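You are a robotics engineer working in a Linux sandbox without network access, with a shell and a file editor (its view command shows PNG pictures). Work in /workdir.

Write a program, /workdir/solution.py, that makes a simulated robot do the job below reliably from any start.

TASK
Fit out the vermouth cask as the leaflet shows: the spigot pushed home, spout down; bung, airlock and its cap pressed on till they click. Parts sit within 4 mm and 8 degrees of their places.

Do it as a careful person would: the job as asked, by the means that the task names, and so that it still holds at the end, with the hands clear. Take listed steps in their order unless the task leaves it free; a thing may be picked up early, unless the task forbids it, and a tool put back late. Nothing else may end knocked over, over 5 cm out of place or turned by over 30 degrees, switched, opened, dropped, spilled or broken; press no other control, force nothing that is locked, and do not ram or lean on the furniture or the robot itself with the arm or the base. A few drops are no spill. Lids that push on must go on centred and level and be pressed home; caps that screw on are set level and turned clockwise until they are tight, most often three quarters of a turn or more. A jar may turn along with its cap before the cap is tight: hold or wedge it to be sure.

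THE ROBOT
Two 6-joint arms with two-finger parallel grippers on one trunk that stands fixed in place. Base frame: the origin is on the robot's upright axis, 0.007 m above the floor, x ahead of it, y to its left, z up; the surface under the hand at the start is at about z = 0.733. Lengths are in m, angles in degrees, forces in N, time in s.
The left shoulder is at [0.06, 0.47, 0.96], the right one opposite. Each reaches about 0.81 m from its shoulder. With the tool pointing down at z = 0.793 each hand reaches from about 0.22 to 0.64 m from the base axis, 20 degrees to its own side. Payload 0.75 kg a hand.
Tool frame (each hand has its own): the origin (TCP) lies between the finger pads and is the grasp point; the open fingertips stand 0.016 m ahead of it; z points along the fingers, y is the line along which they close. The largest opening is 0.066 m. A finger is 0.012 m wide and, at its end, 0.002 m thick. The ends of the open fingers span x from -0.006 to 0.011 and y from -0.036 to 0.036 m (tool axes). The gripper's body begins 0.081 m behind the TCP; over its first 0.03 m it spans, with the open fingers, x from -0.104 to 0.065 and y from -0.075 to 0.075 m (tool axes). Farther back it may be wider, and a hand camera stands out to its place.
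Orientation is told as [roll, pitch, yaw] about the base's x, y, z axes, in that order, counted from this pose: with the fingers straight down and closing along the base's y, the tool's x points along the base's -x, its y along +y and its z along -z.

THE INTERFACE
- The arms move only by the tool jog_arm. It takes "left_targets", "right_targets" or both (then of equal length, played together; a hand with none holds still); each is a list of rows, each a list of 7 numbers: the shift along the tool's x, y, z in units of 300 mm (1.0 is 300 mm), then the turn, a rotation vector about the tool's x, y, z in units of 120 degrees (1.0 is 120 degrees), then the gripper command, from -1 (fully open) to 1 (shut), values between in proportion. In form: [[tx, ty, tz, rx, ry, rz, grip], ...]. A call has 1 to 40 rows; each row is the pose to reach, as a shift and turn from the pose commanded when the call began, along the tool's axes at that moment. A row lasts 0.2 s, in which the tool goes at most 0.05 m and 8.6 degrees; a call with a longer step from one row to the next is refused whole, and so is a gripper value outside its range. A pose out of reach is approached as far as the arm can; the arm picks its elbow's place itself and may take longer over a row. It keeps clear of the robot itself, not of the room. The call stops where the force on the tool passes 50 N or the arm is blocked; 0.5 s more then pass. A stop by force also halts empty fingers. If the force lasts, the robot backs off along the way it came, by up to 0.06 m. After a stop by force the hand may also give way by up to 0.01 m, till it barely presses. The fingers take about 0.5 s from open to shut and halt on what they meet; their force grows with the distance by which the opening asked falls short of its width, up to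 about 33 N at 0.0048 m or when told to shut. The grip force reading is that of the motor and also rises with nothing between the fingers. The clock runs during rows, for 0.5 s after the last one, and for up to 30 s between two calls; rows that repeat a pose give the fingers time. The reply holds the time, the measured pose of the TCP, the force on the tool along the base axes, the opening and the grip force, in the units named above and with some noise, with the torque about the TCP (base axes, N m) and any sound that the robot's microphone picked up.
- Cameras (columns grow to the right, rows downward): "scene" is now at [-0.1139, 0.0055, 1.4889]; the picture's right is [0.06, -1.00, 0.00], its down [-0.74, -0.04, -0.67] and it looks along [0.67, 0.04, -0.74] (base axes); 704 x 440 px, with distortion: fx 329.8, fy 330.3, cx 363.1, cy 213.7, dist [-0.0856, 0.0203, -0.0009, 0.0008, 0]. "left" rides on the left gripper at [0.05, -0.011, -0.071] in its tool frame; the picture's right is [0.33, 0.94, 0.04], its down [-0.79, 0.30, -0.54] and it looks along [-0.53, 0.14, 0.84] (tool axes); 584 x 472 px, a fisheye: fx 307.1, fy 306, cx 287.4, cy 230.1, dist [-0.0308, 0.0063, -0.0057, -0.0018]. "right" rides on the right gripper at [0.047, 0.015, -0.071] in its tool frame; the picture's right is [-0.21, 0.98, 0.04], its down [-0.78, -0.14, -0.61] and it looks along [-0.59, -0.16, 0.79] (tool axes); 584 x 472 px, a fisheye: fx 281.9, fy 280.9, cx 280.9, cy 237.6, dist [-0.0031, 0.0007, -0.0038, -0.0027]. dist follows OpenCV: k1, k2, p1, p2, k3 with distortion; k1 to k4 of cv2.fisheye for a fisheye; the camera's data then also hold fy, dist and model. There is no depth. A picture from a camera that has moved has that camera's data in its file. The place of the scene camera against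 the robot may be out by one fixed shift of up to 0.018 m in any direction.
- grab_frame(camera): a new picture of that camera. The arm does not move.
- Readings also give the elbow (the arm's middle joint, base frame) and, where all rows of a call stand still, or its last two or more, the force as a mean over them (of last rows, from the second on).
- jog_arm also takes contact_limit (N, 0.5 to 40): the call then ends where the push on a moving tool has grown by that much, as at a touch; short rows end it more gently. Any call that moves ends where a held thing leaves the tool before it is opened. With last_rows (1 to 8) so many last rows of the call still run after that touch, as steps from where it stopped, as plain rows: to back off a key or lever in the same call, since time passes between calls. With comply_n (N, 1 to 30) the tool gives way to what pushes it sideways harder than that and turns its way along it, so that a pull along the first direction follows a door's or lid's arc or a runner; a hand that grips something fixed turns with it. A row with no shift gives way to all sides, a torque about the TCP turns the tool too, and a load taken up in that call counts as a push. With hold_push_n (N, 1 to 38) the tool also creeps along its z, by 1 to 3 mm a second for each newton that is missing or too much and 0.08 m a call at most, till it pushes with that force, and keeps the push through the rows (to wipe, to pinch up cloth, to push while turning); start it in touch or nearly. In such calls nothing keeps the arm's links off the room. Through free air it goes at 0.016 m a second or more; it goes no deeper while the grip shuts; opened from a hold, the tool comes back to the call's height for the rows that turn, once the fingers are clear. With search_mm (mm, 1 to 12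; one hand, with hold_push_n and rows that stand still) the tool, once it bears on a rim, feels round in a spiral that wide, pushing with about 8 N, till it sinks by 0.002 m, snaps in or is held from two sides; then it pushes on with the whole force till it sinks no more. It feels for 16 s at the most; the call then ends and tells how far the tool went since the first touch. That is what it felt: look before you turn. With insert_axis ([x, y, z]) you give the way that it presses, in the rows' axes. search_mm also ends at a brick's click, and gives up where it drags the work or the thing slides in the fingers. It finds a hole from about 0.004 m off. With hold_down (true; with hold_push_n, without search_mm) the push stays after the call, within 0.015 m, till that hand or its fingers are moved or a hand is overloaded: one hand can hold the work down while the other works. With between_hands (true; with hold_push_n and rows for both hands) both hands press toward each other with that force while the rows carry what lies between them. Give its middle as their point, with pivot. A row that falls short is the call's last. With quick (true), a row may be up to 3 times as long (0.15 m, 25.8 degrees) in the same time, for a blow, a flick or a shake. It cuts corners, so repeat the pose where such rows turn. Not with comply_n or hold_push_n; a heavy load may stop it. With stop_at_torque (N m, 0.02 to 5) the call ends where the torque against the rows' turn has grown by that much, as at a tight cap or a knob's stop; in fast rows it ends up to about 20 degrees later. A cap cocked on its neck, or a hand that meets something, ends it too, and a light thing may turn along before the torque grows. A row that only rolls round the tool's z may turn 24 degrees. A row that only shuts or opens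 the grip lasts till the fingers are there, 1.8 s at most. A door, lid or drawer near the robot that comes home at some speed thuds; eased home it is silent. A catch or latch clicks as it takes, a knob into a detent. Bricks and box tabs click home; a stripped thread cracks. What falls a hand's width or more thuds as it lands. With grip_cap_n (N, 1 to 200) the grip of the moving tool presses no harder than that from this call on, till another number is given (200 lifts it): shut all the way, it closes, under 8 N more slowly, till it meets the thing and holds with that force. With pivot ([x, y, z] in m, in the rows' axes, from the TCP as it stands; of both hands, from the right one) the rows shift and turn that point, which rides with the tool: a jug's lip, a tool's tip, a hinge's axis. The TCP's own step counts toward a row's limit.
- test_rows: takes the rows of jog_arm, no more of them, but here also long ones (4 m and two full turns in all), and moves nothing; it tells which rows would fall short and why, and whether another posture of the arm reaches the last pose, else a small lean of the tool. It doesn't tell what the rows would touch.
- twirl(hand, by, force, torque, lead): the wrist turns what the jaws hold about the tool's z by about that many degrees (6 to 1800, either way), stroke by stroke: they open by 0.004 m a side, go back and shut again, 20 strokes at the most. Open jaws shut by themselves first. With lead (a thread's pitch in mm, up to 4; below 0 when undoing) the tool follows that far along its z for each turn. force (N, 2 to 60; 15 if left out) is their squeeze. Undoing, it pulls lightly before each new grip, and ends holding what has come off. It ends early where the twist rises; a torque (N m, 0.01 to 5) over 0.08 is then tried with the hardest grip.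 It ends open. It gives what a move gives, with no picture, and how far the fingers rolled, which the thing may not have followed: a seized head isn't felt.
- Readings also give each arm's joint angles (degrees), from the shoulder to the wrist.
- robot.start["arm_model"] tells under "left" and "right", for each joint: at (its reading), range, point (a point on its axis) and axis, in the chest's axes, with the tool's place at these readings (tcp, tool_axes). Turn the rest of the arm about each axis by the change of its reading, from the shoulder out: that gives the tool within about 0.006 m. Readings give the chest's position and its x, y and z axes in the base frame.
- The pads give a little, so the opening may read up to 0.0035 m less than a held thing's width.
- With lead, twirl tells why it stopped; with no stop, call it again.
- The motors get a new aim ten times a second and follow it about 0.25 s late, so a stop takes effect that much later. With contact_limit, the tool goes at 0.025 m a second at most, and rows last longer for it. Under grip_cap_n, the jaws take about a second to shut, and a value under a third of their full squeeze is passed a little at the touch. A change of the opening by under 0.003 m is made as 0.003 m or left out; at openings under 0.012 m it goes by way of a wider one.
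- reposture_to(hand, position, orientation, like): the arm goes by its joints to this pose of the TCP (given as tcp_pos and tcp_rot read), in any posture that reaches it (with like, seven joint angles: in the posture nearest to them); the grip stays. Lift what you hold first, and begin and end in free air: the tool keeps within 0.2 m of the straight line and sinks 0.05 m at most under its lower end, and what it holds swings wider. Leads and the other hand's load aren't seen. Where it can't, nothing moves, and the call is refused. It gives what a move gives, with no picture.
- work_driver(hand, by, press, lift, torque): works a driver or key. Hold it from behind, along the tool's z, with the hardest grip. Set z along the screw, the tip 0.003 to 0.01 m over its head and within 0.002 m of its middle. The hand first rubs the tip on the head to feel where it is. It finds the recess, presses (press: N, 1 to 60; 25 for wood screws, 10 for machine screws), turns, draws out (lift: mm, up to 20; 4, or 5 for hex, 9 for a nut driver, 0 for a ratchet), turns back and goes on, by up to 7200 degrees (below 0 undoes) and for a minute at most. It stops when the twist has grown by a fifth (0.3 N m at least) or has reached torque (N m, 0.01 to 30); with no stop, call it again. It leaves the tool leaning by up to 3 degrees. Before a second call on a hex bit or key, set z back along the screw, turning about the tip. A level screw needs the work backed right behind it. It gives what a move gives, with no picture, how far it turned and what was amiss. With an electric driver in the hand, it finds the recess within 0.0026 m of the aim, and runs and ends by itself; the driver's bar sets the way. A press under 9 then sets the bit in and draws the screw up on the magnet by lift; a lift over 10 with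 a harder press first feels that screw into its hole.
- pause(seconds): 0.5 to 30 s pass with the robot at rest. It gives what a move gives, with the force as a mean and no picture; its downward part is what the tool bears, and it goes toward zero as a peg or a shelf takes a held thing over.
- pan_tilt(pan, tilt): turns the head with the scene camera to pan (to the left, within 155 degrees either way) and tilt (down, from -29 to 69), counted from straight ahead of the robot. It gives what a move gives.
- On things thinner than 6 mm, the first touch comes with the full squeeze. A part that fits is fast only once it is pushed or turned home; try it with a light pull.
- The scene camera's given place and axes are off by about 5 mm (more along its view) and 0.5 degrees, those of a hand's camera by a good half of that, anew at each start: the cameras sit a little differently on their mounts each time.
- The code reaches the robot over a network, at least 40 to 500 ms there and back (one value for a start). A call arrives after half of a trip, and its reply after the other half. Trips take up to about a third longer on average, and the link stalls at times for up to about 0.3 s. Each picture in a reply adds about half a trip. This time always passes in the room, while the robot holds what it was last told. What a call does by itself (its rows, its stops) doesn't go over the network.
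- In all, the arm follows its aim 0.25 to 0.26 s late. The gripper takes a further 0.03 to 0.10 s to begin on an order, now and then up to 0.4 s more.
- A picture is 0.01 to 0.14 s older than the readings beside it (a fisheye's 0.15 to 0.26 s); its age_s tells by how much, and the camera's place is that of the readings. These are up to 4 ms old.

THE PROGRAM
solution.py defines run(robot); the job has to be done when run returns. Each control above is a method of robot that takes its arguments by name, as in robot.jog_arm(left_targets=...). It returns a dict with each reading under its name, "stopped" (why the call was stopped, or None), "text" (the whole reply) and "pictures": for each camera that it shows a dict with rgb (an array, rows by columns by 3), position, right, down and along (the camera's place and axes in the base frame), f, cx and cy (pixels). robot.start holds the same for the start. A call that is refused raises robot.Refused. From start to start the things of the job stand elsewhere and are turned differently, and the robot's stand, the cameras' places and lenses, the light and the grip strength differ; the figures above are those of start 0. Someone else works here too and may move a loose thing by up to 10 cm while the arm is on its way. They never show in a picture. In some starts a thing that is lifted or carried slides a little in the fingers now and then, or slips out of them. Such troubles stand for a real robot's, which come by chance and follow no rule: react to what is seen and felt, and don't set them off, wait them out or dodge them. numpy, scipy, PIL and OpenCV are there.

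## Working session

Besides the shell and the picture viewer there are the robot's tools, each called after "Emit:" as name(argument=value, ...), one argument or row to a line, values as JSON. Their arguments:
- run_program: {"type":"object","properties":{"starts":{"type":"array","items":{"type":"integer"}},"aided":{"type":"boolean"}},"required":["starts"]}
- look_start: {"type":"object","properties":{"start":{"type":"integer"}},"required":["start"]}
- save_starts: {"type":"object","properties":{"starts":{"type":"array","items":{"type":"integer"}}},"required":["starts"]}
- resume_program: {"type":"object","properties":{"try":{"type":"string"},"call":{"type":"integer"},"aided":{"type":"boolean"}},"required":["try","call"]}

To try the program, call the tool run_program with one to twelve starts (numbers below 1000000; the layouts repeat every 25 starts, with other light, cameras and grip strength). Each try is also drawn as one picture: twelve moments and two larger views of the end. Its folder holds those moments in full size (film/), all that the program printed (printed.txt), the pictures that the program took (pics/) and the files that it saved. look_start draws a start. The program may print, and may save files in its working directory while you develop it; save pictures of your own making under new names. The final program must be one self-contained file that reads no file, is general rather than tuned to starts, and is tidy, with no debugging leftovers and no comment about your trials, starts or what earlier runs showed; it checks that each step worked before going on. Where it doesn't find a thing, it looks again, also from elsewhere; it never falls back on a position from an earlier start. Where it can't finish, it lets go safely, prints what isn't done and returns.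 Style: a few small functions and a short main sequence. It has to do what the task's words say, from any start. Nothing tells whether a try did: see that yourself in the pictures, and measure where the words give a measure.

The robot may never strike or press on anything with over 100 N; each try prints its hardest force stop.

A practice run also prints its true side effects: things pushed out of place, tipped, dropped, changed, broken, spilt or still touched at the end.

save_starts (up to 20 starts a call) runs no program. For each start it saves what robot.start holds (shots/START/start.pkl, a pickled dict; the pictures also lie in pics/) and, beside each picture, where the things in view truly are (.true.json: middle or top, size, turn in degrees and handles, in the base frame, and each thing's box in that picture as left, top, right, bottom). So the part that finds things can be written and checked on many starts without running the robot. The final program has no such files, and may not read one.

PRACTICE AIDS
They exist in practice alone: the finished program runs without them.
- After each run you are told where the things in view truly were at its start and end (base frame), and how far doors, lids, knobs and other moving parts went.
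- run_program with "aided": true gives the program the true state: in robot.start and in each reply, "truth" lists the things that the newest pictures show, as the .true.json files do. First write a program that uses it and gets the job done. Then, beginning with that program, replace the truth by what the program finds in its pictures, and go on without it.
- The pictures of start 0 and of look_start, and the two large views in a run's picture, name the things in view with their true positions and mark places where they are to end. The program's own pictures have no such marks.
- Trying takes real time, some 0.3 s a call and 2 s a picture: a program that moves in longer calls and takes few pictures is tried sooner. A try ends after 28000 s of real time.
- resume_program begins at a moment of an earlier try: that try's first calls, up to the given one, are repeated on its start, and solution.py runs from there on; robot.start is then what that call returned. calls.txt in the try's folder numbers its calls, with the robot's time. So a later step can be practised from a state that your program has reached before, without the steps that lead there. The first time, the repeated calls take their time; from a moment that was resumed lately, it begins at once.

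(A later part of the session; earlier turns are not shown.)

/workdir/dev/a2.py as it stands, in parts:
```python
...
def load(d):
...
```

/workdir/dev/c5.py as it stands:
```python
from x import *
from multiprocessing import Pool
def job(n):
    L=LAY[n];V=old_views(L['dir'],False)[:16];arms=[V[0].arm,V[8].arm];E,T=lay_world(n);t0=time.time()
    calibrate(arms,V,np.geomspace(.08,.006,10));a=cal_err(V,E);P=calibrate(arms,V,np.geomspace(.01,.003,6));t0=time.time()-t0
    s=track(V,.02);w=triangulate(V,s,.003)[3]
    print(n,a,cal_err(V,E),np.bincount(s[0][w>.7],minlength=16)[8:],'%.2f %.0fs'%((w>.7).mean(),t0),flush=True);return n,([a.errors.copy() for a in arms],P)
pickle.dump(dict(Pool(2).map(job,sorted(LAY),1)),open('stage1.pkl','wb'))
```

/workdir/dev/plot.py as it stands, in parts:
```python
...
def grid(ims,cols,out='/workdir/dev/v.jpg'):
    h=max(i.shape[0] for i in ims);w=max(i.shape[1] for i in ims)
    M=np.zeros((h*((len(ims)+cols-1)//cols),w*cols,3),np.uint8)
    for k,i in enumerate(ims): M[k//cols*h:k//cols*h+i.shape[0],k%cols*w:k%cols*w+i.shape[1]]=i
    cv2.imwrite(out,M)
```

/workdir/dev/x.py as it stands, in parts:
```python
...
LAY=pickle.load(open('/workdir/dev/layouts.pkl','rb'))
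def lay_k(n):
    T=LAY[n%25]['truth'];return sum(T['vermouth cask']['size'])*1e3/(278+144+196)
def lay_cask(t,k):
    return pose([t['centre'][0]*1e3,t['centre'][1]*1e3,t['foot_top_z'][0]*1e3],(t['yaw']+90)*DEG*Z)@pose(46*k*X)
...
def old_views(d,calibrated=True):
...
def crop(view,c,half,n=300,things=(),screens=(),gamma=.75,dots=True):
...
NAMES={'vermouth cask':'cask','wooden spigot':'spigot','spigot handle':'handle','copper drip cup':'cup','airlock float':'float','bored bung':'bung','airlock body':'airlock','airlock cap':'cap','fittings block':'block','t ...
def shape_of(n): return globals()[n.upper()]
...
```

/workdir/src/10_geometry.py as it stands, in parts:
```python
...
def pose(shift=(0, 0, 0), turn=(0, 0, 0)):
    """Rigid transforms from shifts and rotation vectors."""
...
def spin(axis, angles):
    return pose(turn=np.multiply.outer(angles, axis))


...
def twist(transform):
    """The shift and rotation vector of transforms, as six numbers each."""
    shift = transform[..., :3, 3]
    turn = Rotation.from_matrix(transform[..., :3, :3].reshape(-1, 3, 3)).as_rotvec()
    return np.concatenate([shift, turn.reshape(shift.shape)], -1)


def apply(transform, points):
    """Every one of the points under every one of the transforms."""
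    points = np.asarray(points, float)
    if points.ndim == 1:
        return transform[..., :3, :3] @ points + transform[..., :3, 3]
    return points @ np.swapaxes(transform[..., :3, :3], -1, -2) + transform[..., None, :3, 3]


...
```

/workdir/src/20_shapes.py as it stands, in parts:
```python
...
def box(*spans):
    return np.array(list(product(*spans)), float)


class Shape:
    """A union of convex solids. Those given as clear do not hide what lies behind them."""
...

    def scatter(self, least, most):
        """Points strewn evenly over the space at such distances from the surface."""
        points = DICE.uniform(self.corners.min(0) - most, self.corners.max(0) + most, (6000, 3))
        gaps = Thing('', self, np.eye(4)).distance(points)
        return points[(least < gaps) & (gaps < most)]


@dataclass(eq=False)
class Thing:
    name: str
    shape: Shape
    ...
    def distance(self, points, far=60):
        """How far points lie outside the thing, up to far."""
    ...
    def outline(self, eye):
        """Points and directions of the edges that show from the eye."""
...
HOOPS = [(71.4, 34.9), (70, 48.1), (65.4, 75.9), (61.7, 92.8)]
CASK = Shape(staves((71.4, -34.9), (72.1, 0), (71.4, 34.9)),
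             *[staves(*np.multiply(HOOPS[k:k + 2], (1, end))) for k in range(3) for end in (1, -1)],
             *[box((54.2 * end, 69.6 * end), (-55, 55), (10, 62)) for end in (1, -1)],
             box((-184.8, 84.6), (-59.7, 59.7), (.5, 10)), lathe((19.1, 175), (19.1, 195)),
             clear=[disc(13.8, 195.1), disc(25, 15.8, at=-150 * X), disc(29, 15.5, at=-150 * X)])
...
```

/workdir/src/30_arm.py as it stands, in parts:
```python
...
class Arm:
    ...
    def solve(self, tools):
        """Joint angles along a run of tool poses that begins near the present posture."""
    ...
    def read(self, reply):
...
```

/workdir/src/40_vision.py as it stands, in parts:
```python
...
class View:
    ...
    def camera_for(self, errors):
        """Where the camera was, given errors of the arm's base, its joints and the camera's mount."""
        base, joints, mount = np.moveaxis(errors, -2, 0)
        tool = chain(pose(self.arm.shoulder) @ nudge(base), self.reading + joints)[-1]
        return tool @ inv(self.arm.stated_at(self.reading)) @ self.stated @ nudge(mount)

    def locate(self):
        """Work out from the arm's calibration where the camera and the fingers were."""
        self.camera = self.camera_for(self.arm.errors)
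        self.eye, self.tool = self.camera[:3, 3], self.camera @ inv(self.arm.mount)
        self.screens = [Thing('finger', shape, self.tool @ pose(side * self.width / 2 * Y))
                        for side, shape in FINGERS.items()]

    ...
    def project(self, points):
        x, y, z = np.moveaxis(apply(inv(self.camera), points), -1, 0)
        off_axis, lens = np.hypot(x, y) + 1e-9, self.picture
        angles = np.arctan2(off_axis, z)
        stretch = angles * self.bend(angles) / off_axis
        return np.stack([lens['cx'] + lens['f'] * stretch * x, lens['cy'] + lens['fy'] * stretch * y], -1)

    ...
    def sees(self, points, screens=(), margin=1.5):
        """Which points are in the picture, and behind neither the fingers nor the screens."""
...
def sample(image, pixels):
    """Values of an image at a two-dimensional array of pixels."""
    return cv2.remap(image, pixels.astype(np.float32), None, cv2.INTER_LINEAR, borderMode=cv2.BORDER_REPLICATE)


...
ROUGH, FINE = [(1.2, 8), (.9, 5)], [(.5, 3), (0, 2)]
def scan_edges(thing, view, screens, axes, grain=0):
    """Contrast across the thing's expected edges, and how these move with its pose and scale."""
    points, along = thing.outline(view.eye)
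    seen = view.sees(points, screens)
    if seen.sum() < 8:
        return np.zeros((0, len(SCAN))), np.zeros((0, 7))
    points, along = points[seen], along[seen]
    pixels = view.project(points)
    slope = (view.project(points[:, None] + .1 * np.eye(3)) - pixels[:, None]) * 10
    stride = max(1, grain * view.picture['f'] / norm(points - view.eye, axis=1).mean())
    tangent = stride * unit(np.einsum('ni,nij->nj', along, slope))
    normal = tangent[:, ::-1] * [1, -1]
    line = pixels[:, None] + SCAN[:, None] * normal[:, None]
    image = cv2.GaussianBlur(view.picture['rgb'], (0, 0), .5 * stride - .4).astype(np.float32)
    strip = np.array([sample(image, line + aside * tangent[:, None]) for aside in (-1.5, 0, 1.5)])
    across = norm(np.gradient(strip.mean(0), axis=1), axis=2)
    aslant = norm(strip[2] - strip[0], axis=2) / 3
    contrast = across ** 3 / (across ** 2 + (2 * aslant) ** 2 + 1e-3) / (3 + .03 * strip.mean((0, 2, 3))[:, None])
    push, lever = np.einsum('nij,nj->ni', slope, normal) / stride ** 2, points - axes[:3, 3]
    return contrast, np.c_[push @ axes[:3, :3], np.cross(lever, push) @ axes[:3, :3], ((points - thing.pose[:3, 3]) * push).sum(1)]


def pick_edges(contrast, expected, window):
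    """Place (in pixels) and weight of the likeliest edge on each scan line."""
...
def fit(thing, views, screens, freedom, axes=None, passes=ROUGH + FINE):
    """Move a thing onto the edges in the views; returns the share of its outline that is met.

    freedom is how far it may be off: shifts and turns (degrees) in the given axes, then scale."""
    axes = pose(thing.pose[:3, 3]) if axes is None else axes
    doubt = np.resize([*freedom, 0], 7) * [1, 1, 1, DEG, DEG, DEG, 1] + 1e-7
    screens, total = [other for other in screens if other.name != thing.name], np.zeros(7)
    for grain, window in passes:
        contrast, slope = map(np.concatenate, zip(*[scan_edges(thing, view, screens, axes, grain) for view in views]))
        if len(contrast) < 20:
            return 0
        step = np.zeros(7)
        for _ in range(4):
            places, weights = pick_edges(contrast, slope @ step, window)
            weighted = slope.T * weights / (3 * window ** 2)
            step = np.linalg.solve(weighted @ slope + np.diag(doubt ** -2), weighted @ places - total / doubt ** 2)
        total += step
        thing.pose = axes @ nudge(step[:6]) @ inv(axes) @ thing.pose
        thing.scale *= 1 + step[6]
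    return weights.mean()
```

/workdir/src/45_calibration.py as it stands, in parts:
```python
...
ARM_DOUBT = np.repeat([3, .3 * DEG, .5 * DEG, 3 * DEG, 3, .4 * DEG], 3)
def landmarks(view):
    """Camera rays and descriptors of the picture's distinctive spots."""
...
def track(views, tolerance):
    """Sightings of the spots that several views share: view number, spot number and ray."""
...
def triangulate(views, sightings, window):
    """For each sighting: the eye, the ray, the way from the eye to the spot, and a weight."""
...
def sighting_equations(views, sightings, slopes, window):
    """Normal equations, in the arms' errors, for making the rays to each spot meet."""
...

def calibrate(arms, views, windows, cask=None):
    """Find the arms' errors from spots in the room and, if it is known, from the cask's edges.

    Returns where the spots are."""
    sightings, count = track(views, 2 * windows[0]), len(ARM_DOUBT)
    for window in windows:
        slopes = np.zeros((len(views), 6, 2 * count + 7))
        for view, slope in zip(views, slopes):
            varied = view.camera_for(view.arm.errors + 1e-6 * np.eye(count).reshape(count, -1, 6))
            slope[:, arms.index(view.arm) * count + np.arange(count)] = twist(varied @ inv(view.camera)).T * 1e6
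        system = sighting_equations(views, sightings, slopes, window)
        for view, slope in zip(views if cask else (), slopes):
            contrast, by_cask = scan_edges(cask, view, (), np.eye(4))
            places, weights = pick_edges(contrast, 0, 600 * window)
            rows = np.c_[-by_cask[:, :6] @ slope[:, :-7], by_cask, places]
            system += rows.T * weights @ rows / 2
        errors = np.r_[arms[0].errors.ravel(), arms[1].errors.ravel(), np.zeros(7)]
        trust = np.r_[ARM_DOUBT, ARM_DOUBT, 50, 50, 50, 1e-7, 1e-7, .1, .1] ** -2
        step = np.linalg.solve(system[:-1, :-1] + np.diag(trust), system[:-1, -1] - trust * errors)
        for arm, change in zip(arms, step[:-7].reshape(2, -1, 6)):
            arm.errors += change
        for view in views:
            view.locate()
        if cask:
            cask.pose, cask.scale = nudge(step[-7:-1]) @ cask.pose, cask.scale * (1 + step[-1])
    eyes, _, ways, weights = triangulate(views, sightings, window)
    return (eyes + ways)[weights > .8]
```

```bash
cd /workdir; python - <<'E'
s=open('src/45_calibration.py').read()
a=s.index("def calibrate")
s=s[:a]+'''def edge_equations(views, thing, screens, slopes, window):
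    """Normal equations, in the arms' errors, for meeting the edges of a thing that stands level."""
    system = np.diag(np.r_[np.array([50, 50, 50, 1e-6, 1e-6, .1, .1]) ** -2, np.zeros(slopes.shape[2] + 1)])
    for view, slope in zip(views, slopes):
        contrast, by_thing = scan_edges(thing, view, screens, np.eye(4))
        places, weights = pick_edges(contrast, 0, window)
        rows = np.c_[by_thing, -by_thing[:, :6] @ slope, places]
        system += rows.T * weights @ rows / 2
    return system[7:, 7:] - system[7:, :7] @ np.linalg.solve(system[:7, :7], system[:7, 7:])


def calibrate(arms, views, windows, things=()):
    """Find the arms' errors from spots in the room and the edges of known things; returns the spots."""
    sightings, count = track(views, 2 * windows[0]), len(ARM_DOUBT)
    for window in windows:
        slopes = np.zeros((len(views), 6, 2 * count))
        for view, slope in zip(views, slopes):
            varied = view.camera_for(view.arm.errors + 1e-6 * np.eye(count).reshape(count, -1, 6))
            slope[:, arms.index(view.arm) * count + np.arange(count)] = twist(varied @ inv(view.camera)).T * 1e6
        system = sighting_equations(views, sightings, slopes, window)
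        system += sum(edge_equations(views, thing, things, slopes, 600 * window) for thing in things)
        errors, trust = np.ravel([arm.errors for arm in arms]), np.tile(ARM_DOUBT, 2) ** -2
        step = np.linalg.solve(system[:-1, :-1] + np.diag(trust), system[:-1, -1] - trust * errors)
        for arm, change in zip(arms, step.reshape(2, -1, 6)):
            arm.errors += change
        for view in views:
            view.locate()
        for thing in things:
            fit(thing, views, things, (5, 5, 5, 0, 0, 1, .01), passes=FINE[:1])
    eyes, _, ways, weights = triangulate(views, sightings, window)
    return (eyes + ways)[weights > .8]


'''
open('src/45_calibration.py','w').write(s)
s=open('src/40_vision.py').read()
s=s.replace("    seen = view.sees(points, screens)\n","    seen = view.sees(points, [other for other in screens if other.name != thing.name])\n")
s=s.replace("    screens, total = [other for other in screens if other.name != thing.name], np.zeros(7)\n","    total = np.zeros(7)\n")
open('src/40_vision.py','w').write(s)
E
cat > src/50_finding.py <<'E'
# ----------------------------------------------------------------------- finding things

CELL, LEVELS, CORNER = 3, 19, np.array([130, -580, 0])
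PLAN = CORNER + CELL * np.moveaxis(np.mgrid[:222, :414, :1], 0, -1)[:, :, 0]
COLOURS = {  # red less green, green less blue, and red, as shares of the table's grey: means, then spreads
    'table': ((0, 0, 1), (.015, .02, .12)),
    'shade': ((.02, .03, .7), (.025, .035, .2)),
    'wood': ((.16, .23, 1.25), (.07, .1, .22)),
    'dark': ((.14, .09, .5), (.045, .06, .22)),
    'red': ((.47, .19, 1.05), (.15, .12, .3)),
    'yellow': ((.16, .55, 1.15), (.08, .18, .25)),
    'blue': ((-.26, -.36, .43), (.1, .13, .25)),
    'clear': ((-.09, .01, 1.05), (.035, .045, .18)),
}


def colour_shares(plan):
    """For each pixel of a picture scaled to the table's grey, the likelihood of each colour."""
    traits = plan @ np.float32([[1, 0, 1], [-1, 1, 0], [0, -1, 0]])
    odds = np.stack([(1 + (((traits - mean) / spread) ** 2).sum(-1) / 8) ** -5.5 / spread.prod()
                     for mean, spread in np.float32(list(COLOURS.values()))], -1)
    return odds / odds.sum(-1, keepdims=True)


class Chart:
    """How well the views agree on each colour, for the cells of the space just above the table."""

    def __init__(self, views, level, screens):
        self.corner = CORNER + level * Z
        sums = np.zeros((LEVELS, *PLAN.shape[:2], len(COLOURS) + 1), np.float32)
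        for view in views:
            coarse = PLAN[1::3, 1::3] + level * Z
            seen = view.sees(coarse.reshape(-1, 3), screens, 2).reshape(coarse.shape[:2]).repeat(3, 0).repeat(3, 1)
            plan = sample(view.picture['rgb'], view.project(PLAN + level * Z)) + np.float32(3)
            core = seen & (np.abs(PLAN - [400, 60, 0]) < [190, 370, 1]).all(-1)
            if core.sum() < 2000:
                continue
            votes = np.log(.06 + colour_shares(plan / np.median(plan[core], axis=0)))
            votes = np.dstack([votes, np.ones_like(plan[..., 0])]) * seen[..., None]
            row, column, height = (view.eye - self.corner) / CELL
            for index in range(LEVELS):
                towards_eye = cv2.getRotationMatrix2D((column, row), 0, 1 - index / height)
                sums[index] += cv2.warpAffine(votes, towards_eye, PLAN.shape[1::-1])
        self.cells = {colour: np.exp((sums[..., index] - .6) / (sums[..., -1] + .3)).transpose(1, 2, 0)
                      for index, colour in enumerate(COLOURS)}

    def at(self, colour, points):
        index = np.clip(np.rint((points - self.corner) / CELL).astype(int), 0, np.array(self.cells[colour].shape) - 1)
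        return self.cells[colour][tuple(np.moveaxis(index, -1, 0))]

    def erase(self, thing):
        near = norm((PLAN - thing.middle)[..., :2], axis=-1) < 1.1 * thing.shape.radius + 10
        outside = thing.distance(PLAN[near][:, None] + np.outer(self.corner[2] + CELL * np.arange(LEVELS), Z), 5) > 4
        for cells in self.cells.values():
            cells[near] *= outside

    def seeds(self, colour, size, count):
        """Places drawn at random, mostly from blobs of about that size."""
        flat = self.cells[colour][..., 1:10].mean(2)
        odds = np.maximum(ndimage.gaussian_filter(flat, size / 5 / CELL) - ndimage.gaussian_filter(flat, size / CELL), 1e-6) ** 2
        return DICE.choice(PLAN.reshape(-1, 3), count, p=(odds / odds.sum()).ravel())

    def guesses(self, thing, colour, stances, tumble=0, count=3):
        """The poses in which the thing best fills a blob of its colour, found by climbing from many seeds."""
        shape, scale = thing.shape, thing.scale
        inside, around = ((shape.scatter(*span)[:70] - shape.middle) * scale for span in ((-99, 0), (4, 10)))
        hull = (shape.corners[ConvexHull(shape.corners).vertices] - shape.middle) * scale
        seeds = self.seeds(colour, shape.radius, 3000)
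        poses = pose(seeds, np.outer(DICE.uniform(0, 2 * np.pi, len(seeds)), Z)) @ DICE.choice(stances, len(seeds))
        trials, scores = poses.copy(), np.full(len(poses), -np.inf)
        for step, kept in zip(np.geomspace(.3, .04, 30), np.geomspace(600, 60, 30).astype(int)):
            trials[:, 2, 3] = self.corner[2] - (trials[:, 2, :3] @ hull.T).min(1)
            new = self.at(colour, apply(trials, inside)).mean(1) - self.at(colour, apply(trials, around)).mean(1)
            poses[new > scores], scores = trials[new > scores], np.maximum(new, scores)
            best = np.argsort(-scores)[:kept]
            poses, scores = poses[best], scores[best]
            trials = pose(turn=DICE.normal(0, step, (kept, 3)) * [tumble, tumble, 1]) @ poses
            trials[:, :3, 3] = DICE.normal(poses[:, :3, 3], step * shape.radius / 2)
        found = []
        while len(poses) and len(found) < count:
            found.append((scores[0], poses[0] @ pose(-shape.middle * scale)))
            other = (norm(poses[:, :3, 3] - poses[0, :3, 3], axis=1) > shape.radius / 2) | (poses[:, :3, 2] @ poses[0, :3, 2] < 0)
            poses, scores = poses[other], scores[other]
        return found


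def stances(shape, symmetry):
    """The turns that lay a shape on each of the faces on which it can rest."""
    planes, centre = ConvexHull(shape.corners).equations, shape.scatter(-99, 0).mean(0) * [symmetry == 1, 0, 1]
    heights = -(planes[:, :3] @ centre + planes[:, 3])
    stable = ((centre + planes[:, :3] * heights[:, None]) @ planes[:, :3].T + planes[:, 3]).max(1) < .01
    downs, alike = [], spin(Z, np.arange(symmetry) * 2 * np.pi / symmetry)
    for down in planes[stable, :3][np.argsort(heights[stable])]:
        if all((apply(alike, down) @ other).max() < .94 for other in downs):
            downs.append(down)
    return [pose(turn=Rotation.align_vectors(-Z, down)[0].as_rotvec()) for down in downs]


def best_views(thing, views, screens, count=5):
    """The views that show most of a thing, and largest."""
    points = thing.place(thing.shape.corners[::max(1, len(thing.shape.corners) // 12)])
    return sorted(views, key=lambda view: -view.sees(points, screens).mean() / norm(view.eye - thing.middle))[:count]


def find_leaflet(spots, views, cask):
    """The leaflet is the leaning plane that holds most of the landmarks."""
    level = cask.pose[2, 3]
    spots = spots[(np.abs(spots - [650, 100, level + 150]) < [400, 700, 140]).all(1) & (cask.distance(spots) > 10)]
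    turns = pose(level * Z) @ spin(Z, np.arange(-180, 0) * DEG)
    across, back, up = np.moveaxis(apply(inv(turns), spots), -1, 0)
    feet = back - up * np.tan(30 * DEG)
    counts = np.array([np.histogram(row, np.arange(0, 1200, 8))[0] for row in feet])
    turn, foot = np.unravel_index(counts.argmax(), counts.shape)
    middle = np.percentile(across[turn, feet[turn] // 8 == foot], [2, 98]).mean()
    options = [Thing('leaflet', LEAFLET, turns[turn] @ pose((middle + aside, 8 * foot + 6, 0))) for aside in (-40, 0, 40)]
    return max(options, key=lambda leaflet: fit(leaflet, views, [cask], (50, 50, 0, 0, 0, 2, .1), passes=WIDE + ROUGH + FINE))


def find_cask(views, level):
    """The cask is found by the dark end of its board, and then by its outline."""
    chart, board = Chart(views, level, [PLATFORM]), Thing('board', Shape(box((-185, -95), (-60, 60), (0, 10))), None)
    options = [Thing('cask', CASK, place @ pose(board.shape.middle, quarter * 90 * DEG * Z) @ pose(-board.shape.middle))
               for _, place in chart.guesses(board, 'dark', [np.eye(4)], count=2) for quarter in range(4)]
    scores = [fit(cask, views[::2], [PLATFORM], (20, 20, 10, 0, 0, 10, .06), passes=WIDE + ROUGH + FINE) for cask in options]
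    print(np.round(scores, 2).tolist())
    return options[np.argmax(scores)]


E
sed -i 's/^ROUGH, FINE = .*/WIDE, ROUGH, FINE = [(4, 8), (3, 6), (2, 6)], [(1.2, 8), (.9, 5)], [(.5, 3), (0, 2)]/' src/40_vision.py
cd dev; cat > c6.py <<'E'
from x import *
from multiprocessing import Pool
st=pickle.load(open('stage1.pkl','rb'))
def job(n):
    L=LAY[n];V=old_views(L['dir'],False)[:16];V[0].arm.errors,V[8].arm.errors=st[n][0]
    for v in V:v.locate()
    t0=time.time();ch=Chart(V,740,[PLATFORM]);c=ch.cells;print(time.time()-t0)
    f=lambda k:c[k][...,3]
    im=np.dstack([f('blue')+f('clear')+f('dark'),f('yellow')+f('clear')+.6*f('wood'),f('red')+f('yellow')+f('wood')+f('dark')])
    return np.clip(im[::-1,::-1]*255,0,255).astype(np.uint8)
grid(Pool(2).map(job,[0,1,4,5,6,9,11,13,14,21,22,23],1),3)
E
python c6.py | tail -2
```

```text
0.7166969776153564
0.6837742328643799
```

View /workdir/dev/v.jpg

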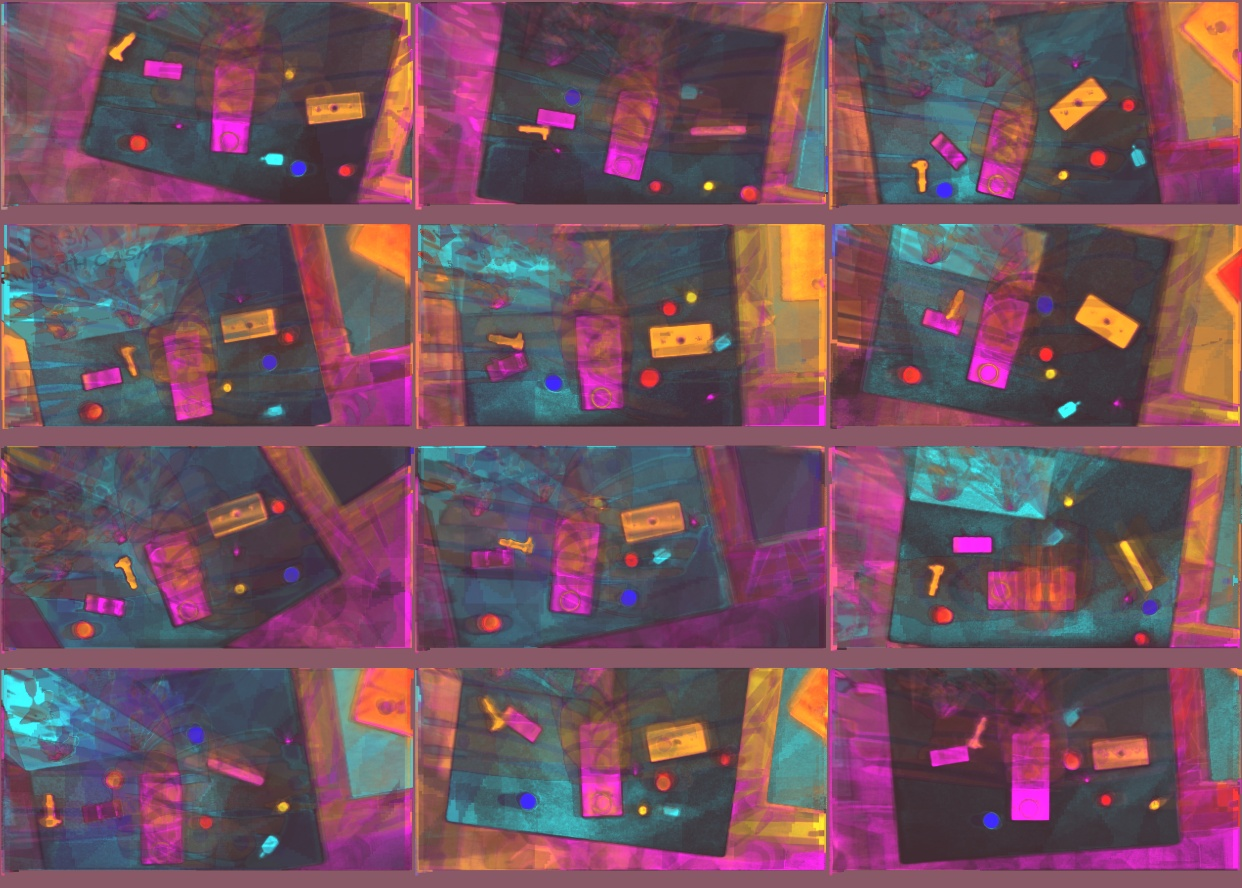

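```bash
cd /workdir; python - <<'E'
s=open('src/50_finding.py').read()
s=s.replace("colour_shares(plan / np.median(plan[core], axis=0))","colour_shares(plan / commonest(plan[core]))")
s=s.replace('''def colour_shares(plan):''','''def commonest(pixels):
    pixels = DICE.choice(pixels, 500)
    traits = np.log(pixels) @ [[1, 0, .1], [-1, 1, 0], [0, -1, 0]]
    alike = norm(traits[:, None] - traits, axis=2) < .03
    return np.median(pixels[alike[alike.sum(1).argmax()]], axis=0)


def colour_shares(plan):''')
a=s.index("def find_cask")
s=s[:a]+'''def find_cask(views):
    """The cask is found by its dark board, and then by its outline."""
    board = Thing('board', Shape(BOARD), np.eye(4))
    options = [Thing('cask', CASK, place @ pose(board.middle, turn * Z) @ pose(-board.middle))
               for _, place in Chart(views, 740, [PLATFORM]).guesses(board, 'dark', [np.eye(4)]) for turn in (0, np.pi)]
    return max(options, key=lambda cask: fit(cask, views[::2], [PLATFORM], (20, 20, 10, 0, 0, 10, .06), passes=WIDE + ROUGH + FINE))


def find(thing, colour, symmetry, chart, views, screens):
    """Put a thing where colour and outline speak most for it, lying flat or else leaning; returns how much."""
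    def judge(guess, tilt):
        option = Thing(thing.name, thing.shape, guess, thing.scale)
        met = fit(option, best_views(option, views, screens), screens, (5, 5, 1 + tilt / 4, tilt, tilt, 15), pose(option.middle))
        inside = option.place(thing.shape.scatter(-99, 0))
        free = np.all([other.distance(inside, 1) > -2 for other in screens], axis=0).mean()
        return met * chart.at(colour, inside).mean() ** .3 * free, option.pose

    guesses = [guess for stance in stances(thing.shape, symmetry) for guess in chart.guesses(thing, colour, [stance])]
    fullest = max(filled for filled, _ in guesses)
    options = [judge(guess, 1) for filled, guess in guesses if filled >= fullest / 2]
    if thing.name in PARTS:
        leaning = chart.guesses(thing, colour, pose(turn=DICE.normal(0, 2, (3000, 3))), tumble=1, count=4)
        options += [(.88 * score, place) for score, place in (judge(guess, 15) for _, guess in leaning)]
    score, thing.pose = max(options, key=lambda option: option[0])
    thing.options = options
    return score


'''
open('src/50_finding.py','w').write(s)
s=open('src/20_shapes.py').read()
s=s.replace("             box((-184.8, 84.6), (-59.7, 59.7), (.5, 10)), lathe","             BOARD, lathe").replace("CASK = Shape(","BOARD = box((-184.8, 84.6), (-59.7, 59.7), (.5, 10))\nCASK = Shape(")
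open('src/20_shapes.py','w').write(s)
E
cd dev; cat > c6.py <<'E'
from x import *
from multiprocessing import Pool
st=pickle.load(open('stage1.pkl','rb'))
def job(n):
    L=LAY[n];V=old_views(L['dir'],False)[:16];arms=[V[0].arm,V[8].arm];arms[0].errors,arms[1].errors=st[n][0]
    for v in V:v.locate()
    t0=time.time();c=find_cask(V);t1=time.time();l=find_leaflet(st[n][1],V,c);t2=time.time();calibrate(arms,V,np.geomspace(.006,.003,4),[c,l]);t3=time.time()
    C0=lay_cask(L['truth']['vermouth cask'],lay_k(n));off=c.pose[:3,3]-C0[:3,3];tl=L['truth']['leaflet']
    print(n,'%.2f k%.3f'%(fit(c,V,[l],[0]*6,passes=FINE[1:]),c.scale/lay_k(n)),off,'%.1f'%(twist(inv(C0)@c.pose)[5]/DEG),'leaf %.2f %.3f'%(fit(l,V,[c],[0]*6,passes=FINE[1:]),l.scale*.424/tl['size'][0]),(l.place([0,97,134])-np.array(tl['centre'])*1e3-off),np.diff([t0,t1,t2,t3]),flush=True)
    return n,([a.errors for a in arms],(c.pose,c.scale),(l.pose,l.scale),off)
pickle.dump(dict(Pool(2).map(job,sorted(LAY),1)),open('stage2.pkl','wb'))
E
python c6.py
```

```text
1 0.82 k1.001 [ 0.1 -3.   1.8] -0.0 leaf 0.74 1.000 [ 0.9 -2.2  0.3] [2.1 0.3 2.3]
0 0.32 k1.017 [-4.3 71.3  1.6] 27.9 leaf 0.68 1.000 [  9.1 -65.9  -4.1] [2.1 0.3 2.3]
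3 0.18 k1.090 [-83.7  31.7  -5.9] -2.1 leaf 0.70 1.001 [ 88.3 -35.5   6.9] [1.3 0.3 2.6]
2 0.80 k1.000 [ 2.8 -1.1  2.3] -0.3 leaf 0.76 0.959 [ 0.6 10.5 -3.9] [2.  0.3 2.4]
5 0.15 k1.074 [ -25.8 -573.5  -11.5] -73.1 leaf 0.64 1.003 [ 19.2 582.   12.5] [1.8 0.3 2.2]
4 0.77 k0.998 [5.4 0.4 1.7] -0.1 leaf 0.76 0.999 [-1.6  0.6 -0.8] [2.1 0.3 2.5]
6 0.18 k1.026 [-211.  -606.2  -15.2] -163.9 leaf 0.32 0.959 [211.7 623.6  -0.2] [1.6 0.3 2.4]
7 0.24 k0.966 [  6.4 222.1  11.2] -5.2 leaf 0.77 1.000 [  -8.2 -222.   -14.8] [2.  0.4 2.8]
8 0.28 k1.035 [-9.3  7.5 -5.1] -9.2 leaf 0.80 0.999 [ 7.  -4.4  0.6] [1.7 0.3 2.1]
9 0.19 k1.035 [-33.2  93.5 -15.3] 49.5 leaf 0.71 1.002 [ 34.7 -94.7  15.5] [2.1 0.4 2.6]
10 0.31 k0.900 [-33.3  -2.9   8.9] -4.2 leaf 0.67 1.000 [ 24.2   8.2 -19.2] [2.1 0.4 2.4]
11 0.80 k1.000 [-3.3 -2.8  1.2] -0.6 leaf 0.70 0.999 [ 1.7 -1.8  2.3] [2.1 0.3 2.5]
12 0.15 k0.909 [-106.6  -62.7   -1.5] -68.7 leaf 0.64 1.001 [102.9  67.4  -1.8] [1.3 0.4 2.6]
13 0.16 k0.950 [-143.7    7.3    3.5] 14.4 leaf 0.54 0.999 [152.1 -12.8  -7.8] [2.2 0.3 2.3]
14 0.21 k1.022 [ 46.2 109.8  -2.7] -40.6 leaf 0.79 1.002 [ -40.4 -104.4   -3. ] [2.2 0.4 2.7]
15 0.15 k1.109 [-112.1 -713.5    4.7] 128.1 leaf 0.74 1.001 [116.2 712.4  -5.6] [1.9 0.3 2.4]
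17 0.19 k1.003 [-103.8   87.4  -15.8] -125.1 leaf 0.40 0.958 [107.1 -85.6  -2.9] [1.8 0.4 2.5]
18 0.40 k1.000 [ -8.4 -25.4   2.9] -10.3 leaf 0.68 0.997 [ 8.6 28.6  2.7] [2.1 0.4 2.5]
19 0.80 k0.998 [-0.7  0.4  2.6] -0.4 leaf 0.78 0.999 [-1.   0.3 -0.7] [2.2 0.3 2.6]
20 0.16 k0.886 [-159.1   18.    15.6] 98.2 leaf 0.69 1.003 [151.  -16.7 -20.4] [1.2 0.4 2.5]
21 0.22 k1.061 [ 12.5  55.4 -13.5] -71.7 leaf 0.77 1.000 [-19.9 -57.    8.6] [2.1 0.3 2.2]
22 0.33 k1.050 [-0.6 -3.2 -4.5] -11.5 leaf 0.63 0.984 [4.7 3.3 7.6] [2.2 0.3 2.8]
23 0.81 k1.000 [ 0.8 -0.2  1. ] 0.6 leaf 0.75 1.002 [-0.4  1.5  0.2] [2.1 0.3 2.1]
24 0.80 k0.999 [ 3.4 -5.7  0.3] 0.1 leaf 0.57 1.000 [ 1.3 -1.1 -0.6] [2.1 0.3 2.2]
```

```bash
cd /workdir; python - <<'E'
s=open('src/50_finding.py').read()
a=s.index("    def seeds(");b=s.index("def stances")
s=s[:a]+'''    def guesses(self, thing, colour, stance, count=3):
        """The poses in which the thing, in this stance, best fills a blob of its colour, and how well."""
        stance = pose(-apply(stance, thing.shape.middle * thing.scale)) @ stance
        stance[2, 3] -= apply(stance, thing.shape.corners * thing.scale)[:, 2].min()
        inside, reach = apply(stance, thing.shape.inside * thing.scale) / CELL, int(thing.shape.radius * thing.scale / CELL) + 4
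        flat = self.cells[colour] @ np.histogram(inside[:, 2], np.arange(LEVELS + 1) - .5, density=True)[0].astype(np.float32)
        turns, fills = spin(Z, np.linspace(0, 2 * np.pi, 2 * reach, endpoint=False)), []
        for turn in turns:
            body = np.histogram2d(*apply(turn, inside).T[:2], np.arange(-reach, reach + 2) - .5)[0]
            ring = ndimage.maximum_filter(body > 0, 7) ^ ndimage.binary_dilation(body)
            fills.append(cv2.filter2D(flat, -1, body / body.sum() - ring / ring.sum()))
        fills, found = np.array(fills), []
        for _ in range(count):
            turn, row, column = np.unravel_index(fills.argmax(), fills.shape)
            found.append((fills.max(), pose(self.corner + [CELL * row, CELL * column, 0]) @ turns[turn] @ stance))
            fills[:, norm(PLAN - PLAN[row, column], axis=2) < thing.shape.radius] = -1
        return found


'''+s[b:]
s=s.replace("shape.scatter(-99, 0)","shape.inside")
a=s.index("    if thing.name in PARTS:");b=s.index("    score, thing.pose = max")
s=s[:a]+s[b:]
open('src/50_finding.py','w').write(s)
s=open('src/20_shapes.py').read()
a=s.index("\n    def scatter");b=s.index("\n\n@dataclass(eq=False)")
s=s[:a]+'''        points = DICE.uniform(self.corners.min(0), self.corners.max(0), (int(60 * self.radius), 3))
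        self.inside = points[Thing('', self, np.eye(4)).distance(points) < 0]
'''+s[b:]
open('src/20_shapes.py','w').write(s)
E
cd dev; python c6.py
```

```text
multiprocessing.pool.RemoteTraceback: 
"""
Traceback (most recent call last):
  File "/workdir/dev/c6.py", line 7, in job
    t0=time.time();c=find_cask(V);t1=time.time();l=find_leaflet(st[n][1],V,c);t2=time.time();calibrate(arms,V,np.geomspace(.006,.003,4),[c,l]);t3=time.time()
                     ~~~~~~~~~^^^
  File "/workdir/src/50_finding.py", line 119, in find_cask
    for _, place in Chart(views, 740, [PLATFORM]).guesses(board, 'dark', [np.eye(4)]) for turn in (0, np.pi)]
                    ~~~~~~~~~~~~~~~~~~~~~~~~~~~~~~~~~~~~~^^^^^^^^^^^^^^^^^^^^^^^^^^^^
  File "/workdir/src/50_finding.py", line 66, in guesses
    stance = pose(-apply(stance, thing.shape.middle * thing.scale)) @ stance
                   ~~~~~^^^^^^^^^^^^^^^^^^^^^^^^^^^^^^^^^^^^^^^^^^
  File "/workdir/src/10_geometry.py", line 58, in apply
    return transform[..., :3, :3] @ points + transform[..., :3, 3]
           ~~~~~~~~~^^^^^^^^^^^^^
TypeError: list indices must be integers or slices, not tuple
"""

The above exception was the direct cause of the following exception:

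Traceback (most recent call last):
  File "/workdir/dev/c6.py", line 11, in <module>
    pickle.dump(dict(Pool(2).map(job,sorted(LAY),1)),open('stage2.pkl','wb'))
                     ~~~~~~~~~~~^^^^^^^^^^^^^^^^^^^
TypeError: list indices must be integers or slices, not tuple
```

```bash
cd /workdir; sed -i "s/guesses(board, 'dark', \[np.eye(4)\])/guesses(board, 'dark', np.eye(4))/; s/chart.guesses(thing, colour, \[stance\])/chart.guesses(thing, colour, stance)/" src/50_finding.py; cd dev; python c6.py 2>&1 | tail -25
```

```text
1 0.82 k1.001 [ 0.1 -3.   1.8] -0.1 leaf 0.74 1.000 [ 0.9 -2.2  0.4] [2.5 0.4 2.6]
0 0.81 k1.000 [6.7 3.  3. ] -0.2 leaf 0.76 1.001 [-0.4  2.4  0.1] [2.6 0.4 2.4]
2 0.80 k1.000 [ 2.8 -1.1  2.3] -0.3 leaf 0.76 0.959 [ 0.6 10.5 -3.9] [2.3 0.3 2.5]
3 0.80 k1.000 [ 4.4 -2.9  3. ] -0.7 leaf 0.75 1.001 [ 0.7 -1.1 -0.7] [2.4 0.3 2.7]
5 0.79 k1.002 [-2.2  5.3  1.1] 0.8 leaf 0.75 1.002 [-3.8  3.2 -0.3] [2.1 0.3 2.3]
4 0.77 k0.998 [5.4 0.4 1.7] -0.1 leaf 0.76 0.999 [-1.6  0.6 -0.8] [2.3 0.3 2.4]
6 0.79 k1.000 [-5.   2.1  0.7] 0.0 leaf 0.81 0.999 [-1.2  0.9  0.6] [2.3 0.3 2.7]
7 0.80 k1.001 [-1.9  0.8  1.7] -0.5 leaf 0.82 0.999 [ 0.2 -0.8 -0.6] [2.3 0.4 2.8]
8 0.82 k1.000 [-0.2  2.5  2.2] -0.0 leaf 0.82 1.001 [ 0.1  1.1 -0.9] [2.4 0.4 2.2]
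9 0.81 k0.999 [ 2.7 -1.8  2.2] 0.1 leaf 0.78 1.001 [-0.8  0.5 -0.3] [2.4 0.4 2.6]
10 0.77 k1.001 [-5.8  4.8  0.6] -0.0 leaf 0.72 1.002 [0.  1.8 1.4] [2.3 0.4 2.4]
11 0.82 k1.001 [-2.7 -2.8 -0.5] -0.5 leaf 0.72 1.001 [ 1.4 -1.1  0.8] [2.2 0.3 2.4]
12 0.80 k1.001 [-0.8  3.2  1.2] -0.1 leaf 0.72 1.001 [-1.8  1.9 -0.1] [2.2 0.3 2.5]
13 0.83 k1.003 [ 4.9 -4.9  1.3] -0.8 leaf 0.67 1.000 [ 3.9 -1.9 -0.5] [2.3 0.4 2.2]
15 0.81 k0.998 [ 3.5 -0.6  0.7] 0.4 leaf 0.85 1.002 [ 0.7 -0.2  0.6] [2.3 0.3 2.5]
14 0.82 k1.000 [7.2 2.1 0.8] -0.1 leaf 0.79 1.002 [-0.7  2.6 -1.5] [2.4 0.4 2.7]
17 0.81 k0.998 [-1.  -0.7  1.6] 0.1 leaf 0.80 0.998 [ 0.1 -0.8 -0.2] [2.3 0.4 2.5]
18 0.80 k1.001 [0.5 2.5 3.3] 0.5 leaf 0.73 0.999 [-0.4  1.1 -0.4] [2.3 0.4 2.5]
19 0.80 k0.998 [-0.7  0.4  2.6] -0.4 leaf 0.78 0.999 [-1.   0.3 -0.7] [2.3 0.4 2.6]
20 0.81 k0.999 [-7.  -0.2  1.1] 0.3 leaf 0.78 1.002 [ 0.2  1.1 -1.1] [2.3 0.4 2.6]
21 0.80 k1.001 [-4.6 -2.   0.2] -0.2 leaf 0.81 0.999 [-1.5  1.4  0.1] [2.4 0.3 2.4]
22 0.81 k0.998 [ 1.7 -2.4  2. ] -0.3 leaf 0.73 1.001 [0.3 0.1 0.7] [2.4 0.4 2.8]
23 0.81 k1.000 [ 0.8 -0.2  1. ] 0.6 leaf 0.75 1.002 [-0.4  1.5  0.2] [2.5 0.4 2.5]
24 0.80 k0.999 [ 3.4 -5.7  0.3] 0.1 leaf 0.57 1.000 [ 1.3 -1.1 -0.6] [2.3 0.3 2.5]
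```

```bash
cd /workdir
cd dev; cat > c7.py <<'E'
from x import *
from multiprocessing import Pool
st=pickle.load(open('stage2.pkl','rb'))
COL=dict(block='wood',rest='dark',cup='red',spigot='wood',cap='blue',bung='red',float='yellow',handle='dark',airlock='clear')
def job(n):
    L=LAY[n];V=old_views(L['dir'],False)[:16];arms=[V[0].arm,V[8].arm];(arms[0].errors,arms[1].errors),c,l,off=st[n]
    for v in V:v.locate()
    c=Thing('cask',CASK,*c);l=Thing('leaflet',LEAFLET,*l);S=[PLATFORM,c,l];t0=time.time();ch=Chart(V,c.pose[2,3],S);tr={NAMES[k]:t for k,t in L['truth'].items()};msg='%2d'%n
    for m,col in COL.items():
        t=Thing(m,shape_of(m),np.eye(4),c.scale);s=find(t,col,PARTS[m].symmetry if m in PARTS else 2 if m=='block' else 1,ch,V,S);ch.erase(t);S.append(t)
        e=norm(t.middle-off-np.array(tr[m]['centre'])*1e3);o=[x for x,p in t.options if norm(apply(p,t.shape.middle)-t.middle)>30];tilt=np.arccos(t.pose[2,0 if m=='spigot' else 2]*.9999)/DEG
        msg+=' %s %2.0f/%2.0f'%(m[:3],s*100,max(o+[0])*100)+(' !!%.0f'%e if e>9 else '')+(' t%.0f/%.0f'%(tilt,tr[m]['tilt']) if abs(tilt-tr[m]['tilt'])>8 and m!='block' else '')
    print(msg,'%.0fs'%(time.time()-t0),flush=True);return n,{t.name:(t.pose,t.scale) for t in S[1:]}
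R=dict(Pool(2).map(job,[int(a) for a in sys.argv[1:]] or sorted(LAY),1))
if len(R)>20: pickle.dump(R,open('stage3.pkl','wb'))
E
python c7.py
```

```text
 1 blo 61/22 res 64/21 cup 70/24 spi 41/14 t90/71 cap 74/ 0 bun 73/ 0 flo 69/ 0 han 70/27 air 41/ 0 8s
 0 blo 71/20 res 67/20 cup 68/23 spi 51/17 cap 74/ 0 bun 73/ 0 flo 52/16 han 67/24 air 36/ 0 8s
 2 blo 64/20 res 63/20 cup 70/23 spi 51/11 cap 76/ 0 bun 78/ 0 flo 61/ 0 han 65/23 air 33/ 0 8s
 3 blo 72/29 res 52/21 cup 72/29 spi 46/22 cap 73/ 0 bun 83/ 0 flo 71/ 0 han 68/20 air 39/ 0 8s
 4 blo 76/28 res 57/20 cup 78/26 spi 42/13 cap 71/ 0 bun 79/ 0 flo 63/ 0 han 60/21 air 39/ 0 8s
 5 blo 70/25 res 60/17 cup 74/25 spi 45/10 cap 72/ 0 bun 76/ 0 flo 53/ 0 han 65/25 air 49/ 0 8s
 6 blo 77/22 res 65/13 cup 79/27 spi 52/21 cap 75/ 0 bun 81/ 0 flo 75/ 0 han 69/19 air 32/17 8s
 7 blo 81/29 res 63/19 cup 77/24 spi 53/19 cap 79/ 0 bun 84/ 0 flo 77/ 0 han 70/26 air 41/ 0 9s
 8 blo 80/33 res 65/19 cup 75/26 spi 50/29 cap 74/ 0 bun 78/ 0 flo 75/ 0 han 66/21 air 41/ 0 8s
 9 blo 78/30 res 60/22 cup 71/32 spi 20/17 !!313 t142/30 cap 77/ 0 bun 82/ 0 flo 67/ 0 han 68/26 air 43/ 0 9s
10 blo 78/30 res 57/18 cup 73/29 spi 43/ 9 cap 81/ 0 bun 82/ 0 flo 71/ 0 han 65/18 air 37/ 0 8s
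11 blo 57/14 res 60/20 cup 64/27 spi 47/14 cap 71/ 0 bun 74/ 0 flo 44/23 han 68/25 air 31/ 0 8s
12 blo 79/18 res 61/20 cup 73/24 spi 47/13 cap 73/ 0 bun 76/ 0 flo 54/ 0 han 66/22 air 39/ 0 8s
13 blo 69/21 res 64/20 cup 71/23 spi 52/15 cap 77/ 0 bun 79/ 0 flo 63/ 0 han 64/19 air 28/12 8s
14 blo 57/21 res 65/18 cup 79/26 spi 48/11 cap 70/ 0 bun 73/ 0 flo 60/ 0 han 65/25 air 41/ 0 8s
15 blo 76/ 0 res 64/21 cup 71/28 spi 46/19 cap 74/ 0 bun 79/ 0 flo 69/ 0 han 63/25 air 37/ 0 8s
17 blo 77/31 res 69/21 cup 78/27 spi 56/15 cap 74/ 0 bun 83/ 0 flo 60/ 0 han 64/20 air 39/ 0 8s
18 blo 68/21 res 64/16 cup 69/29 spi 45/20 cap 71/ 0 bun 81/ 0 flo 78/ 0 han 63/31 air 41/ 0 9s
19 blo 69/22 res 63/24 cup 73/24 spi 42/17 cap 76/ 0 bun 81/ 0 flo 69/ 0 han 70/20 air 47/ 0 8s
20 blo 79/30 res 65/19 cup 71/26 spi 50/18 cap 74/ 0 bun 85/ 0 flo 70/ 0 han 65/25 air 40/ 0 9s
21 blo 45/19 res 65/16 cup 62/27 spi 49/18 cap 78/ 0 bun 79/ 0 flo 61/ 0 han 61/21 air 37/ 0 8s
22 blo 73/28 res 61/22 cup 69/26 spi 40/18 t90/70 cap 78/ 0 bun 77/ 0 flo 56/18 han 73/24 air 33/10 !!24 8s
23 blo 68/30 res 61/22 cup 73/28 spi 38/14 cap 77/ 0 bun 82/ 0 flo 49/22 han 69/24 air 37/ 0 8s
24 blo 50/22 res 60/11 cup 56/21 spi 44/16 cap 75/ 0 bun 68/ 0 flo 50/13 han 65/18 air 41/10 8s
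```

```bash
cd /workdir; python - <<'E'
s=open('src/50_finding.py').read()
s=s.replace(".max(1) < .01",".max(1) < 1").replace("> -2 for other","> -2 for other")
s=s.replace("options = [judge(guess, 1) for filled, guess in guesses if filled >= fullest / 2]","options = [judge(guess, 1 + 5 * (thing.name in PARTS)) for filled, guess in guesses if filled >= fullest / 2]")
open('src/50_finding.py','w').write(s)
E
cd dev; python - <<'E'
from x import *
for m in(*PARTS,'block','rest'):
    S=stances(shape_of(m),PARTS[m].symmetry if m in PARTS else 2);print(m,len(S),[round(np.arccos(s[2,2]*.99999)/DEG) for s in S],len(shape_of(m).inside))
E
python c7.py 1 9 22 6 13 11; cat > c8.py <<'E'
from x import *
st=pickle.load(open('stage2.pkl','rb'));s3=pickle.load(open('stage3.pkl','rb'));ims=[]
for a in sys.argv[1:]:
    n,m=a.split(':');n=int(n);V=old_views(LAY[n]['dir'],False)[:16];V[0].arm.errors,V[8].arm.errors=st[n][0]
    for v in V:v.locate()
    T={k:Thing(k,shape_of(k),*p) for k,p in s3[n].items()};o=[t for k,t in T.items() if k!=m]
    ims+=[crop(v,T[m].middle,65,260,[T[m]]) for v in best_views(T[m],V,o)]
grid(ims,5)
E
python c8.py 22:airlock 6:airlock 13:airlock 11:airlock
```

```text
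cup 3 [180, 0, 80] 1106
spigot 14 [89, 89, 88, 86, 86, 84, 84, 84, 84, 75, 75, 172, 155, 0] 1028
handle 7 [108, 90, 90, 180, 64, 90, 0] 435
bung 4 [180, 0, 64, 90] 770
airlock 3 [90, 180, 0] 1257
float 3 [90, 0, 180] 918
cap 4 [0, 180, 113, 90] 847
block 4 [0, 180, 90, 90] 5674
rest 6 [0, 99, 180, 143, 116, 90] 1052
 1 blo 61/22 res 64/21 cup 71/24 spi 50/20 cap 74/ 0 bun 73/ 0 flo 69/ 0 han 70/36 air 41/ 0 10s
 9 blo 78/30 res 60/22 cup 72/33 spi 21/20 t91/30 cap 77/ 0 bun 82/ 0 flo 68/ 0 han 69/28 air 45/ 0 12s
22 blo 74/28 res 61/22 cup 71/30 spi 53/21 cap 79/ 0 bun 78/ 0 flo 58/16 han 74/25 air 40/ 0 11s
 6 blo 77/22 res 65/17 cup 82/27 spi 52/26 cap 76/ 0 bun 82/ 0 flo 76/ 0 han 69/20 air 39/27 11s
13 blo 69/21 res 64/20 cup 72/24 spi 54/24 cap 77/ 0 bun 80/ 0 flo 64/ 0 han 66/20 air 28/13 11s
11 blo 57/13 res 60/20 cup 66/29 spi 48/26 cap 72/ 0 bun 74/ 0 flo 44/24 han 69/30 air 32/ 0 10s
```

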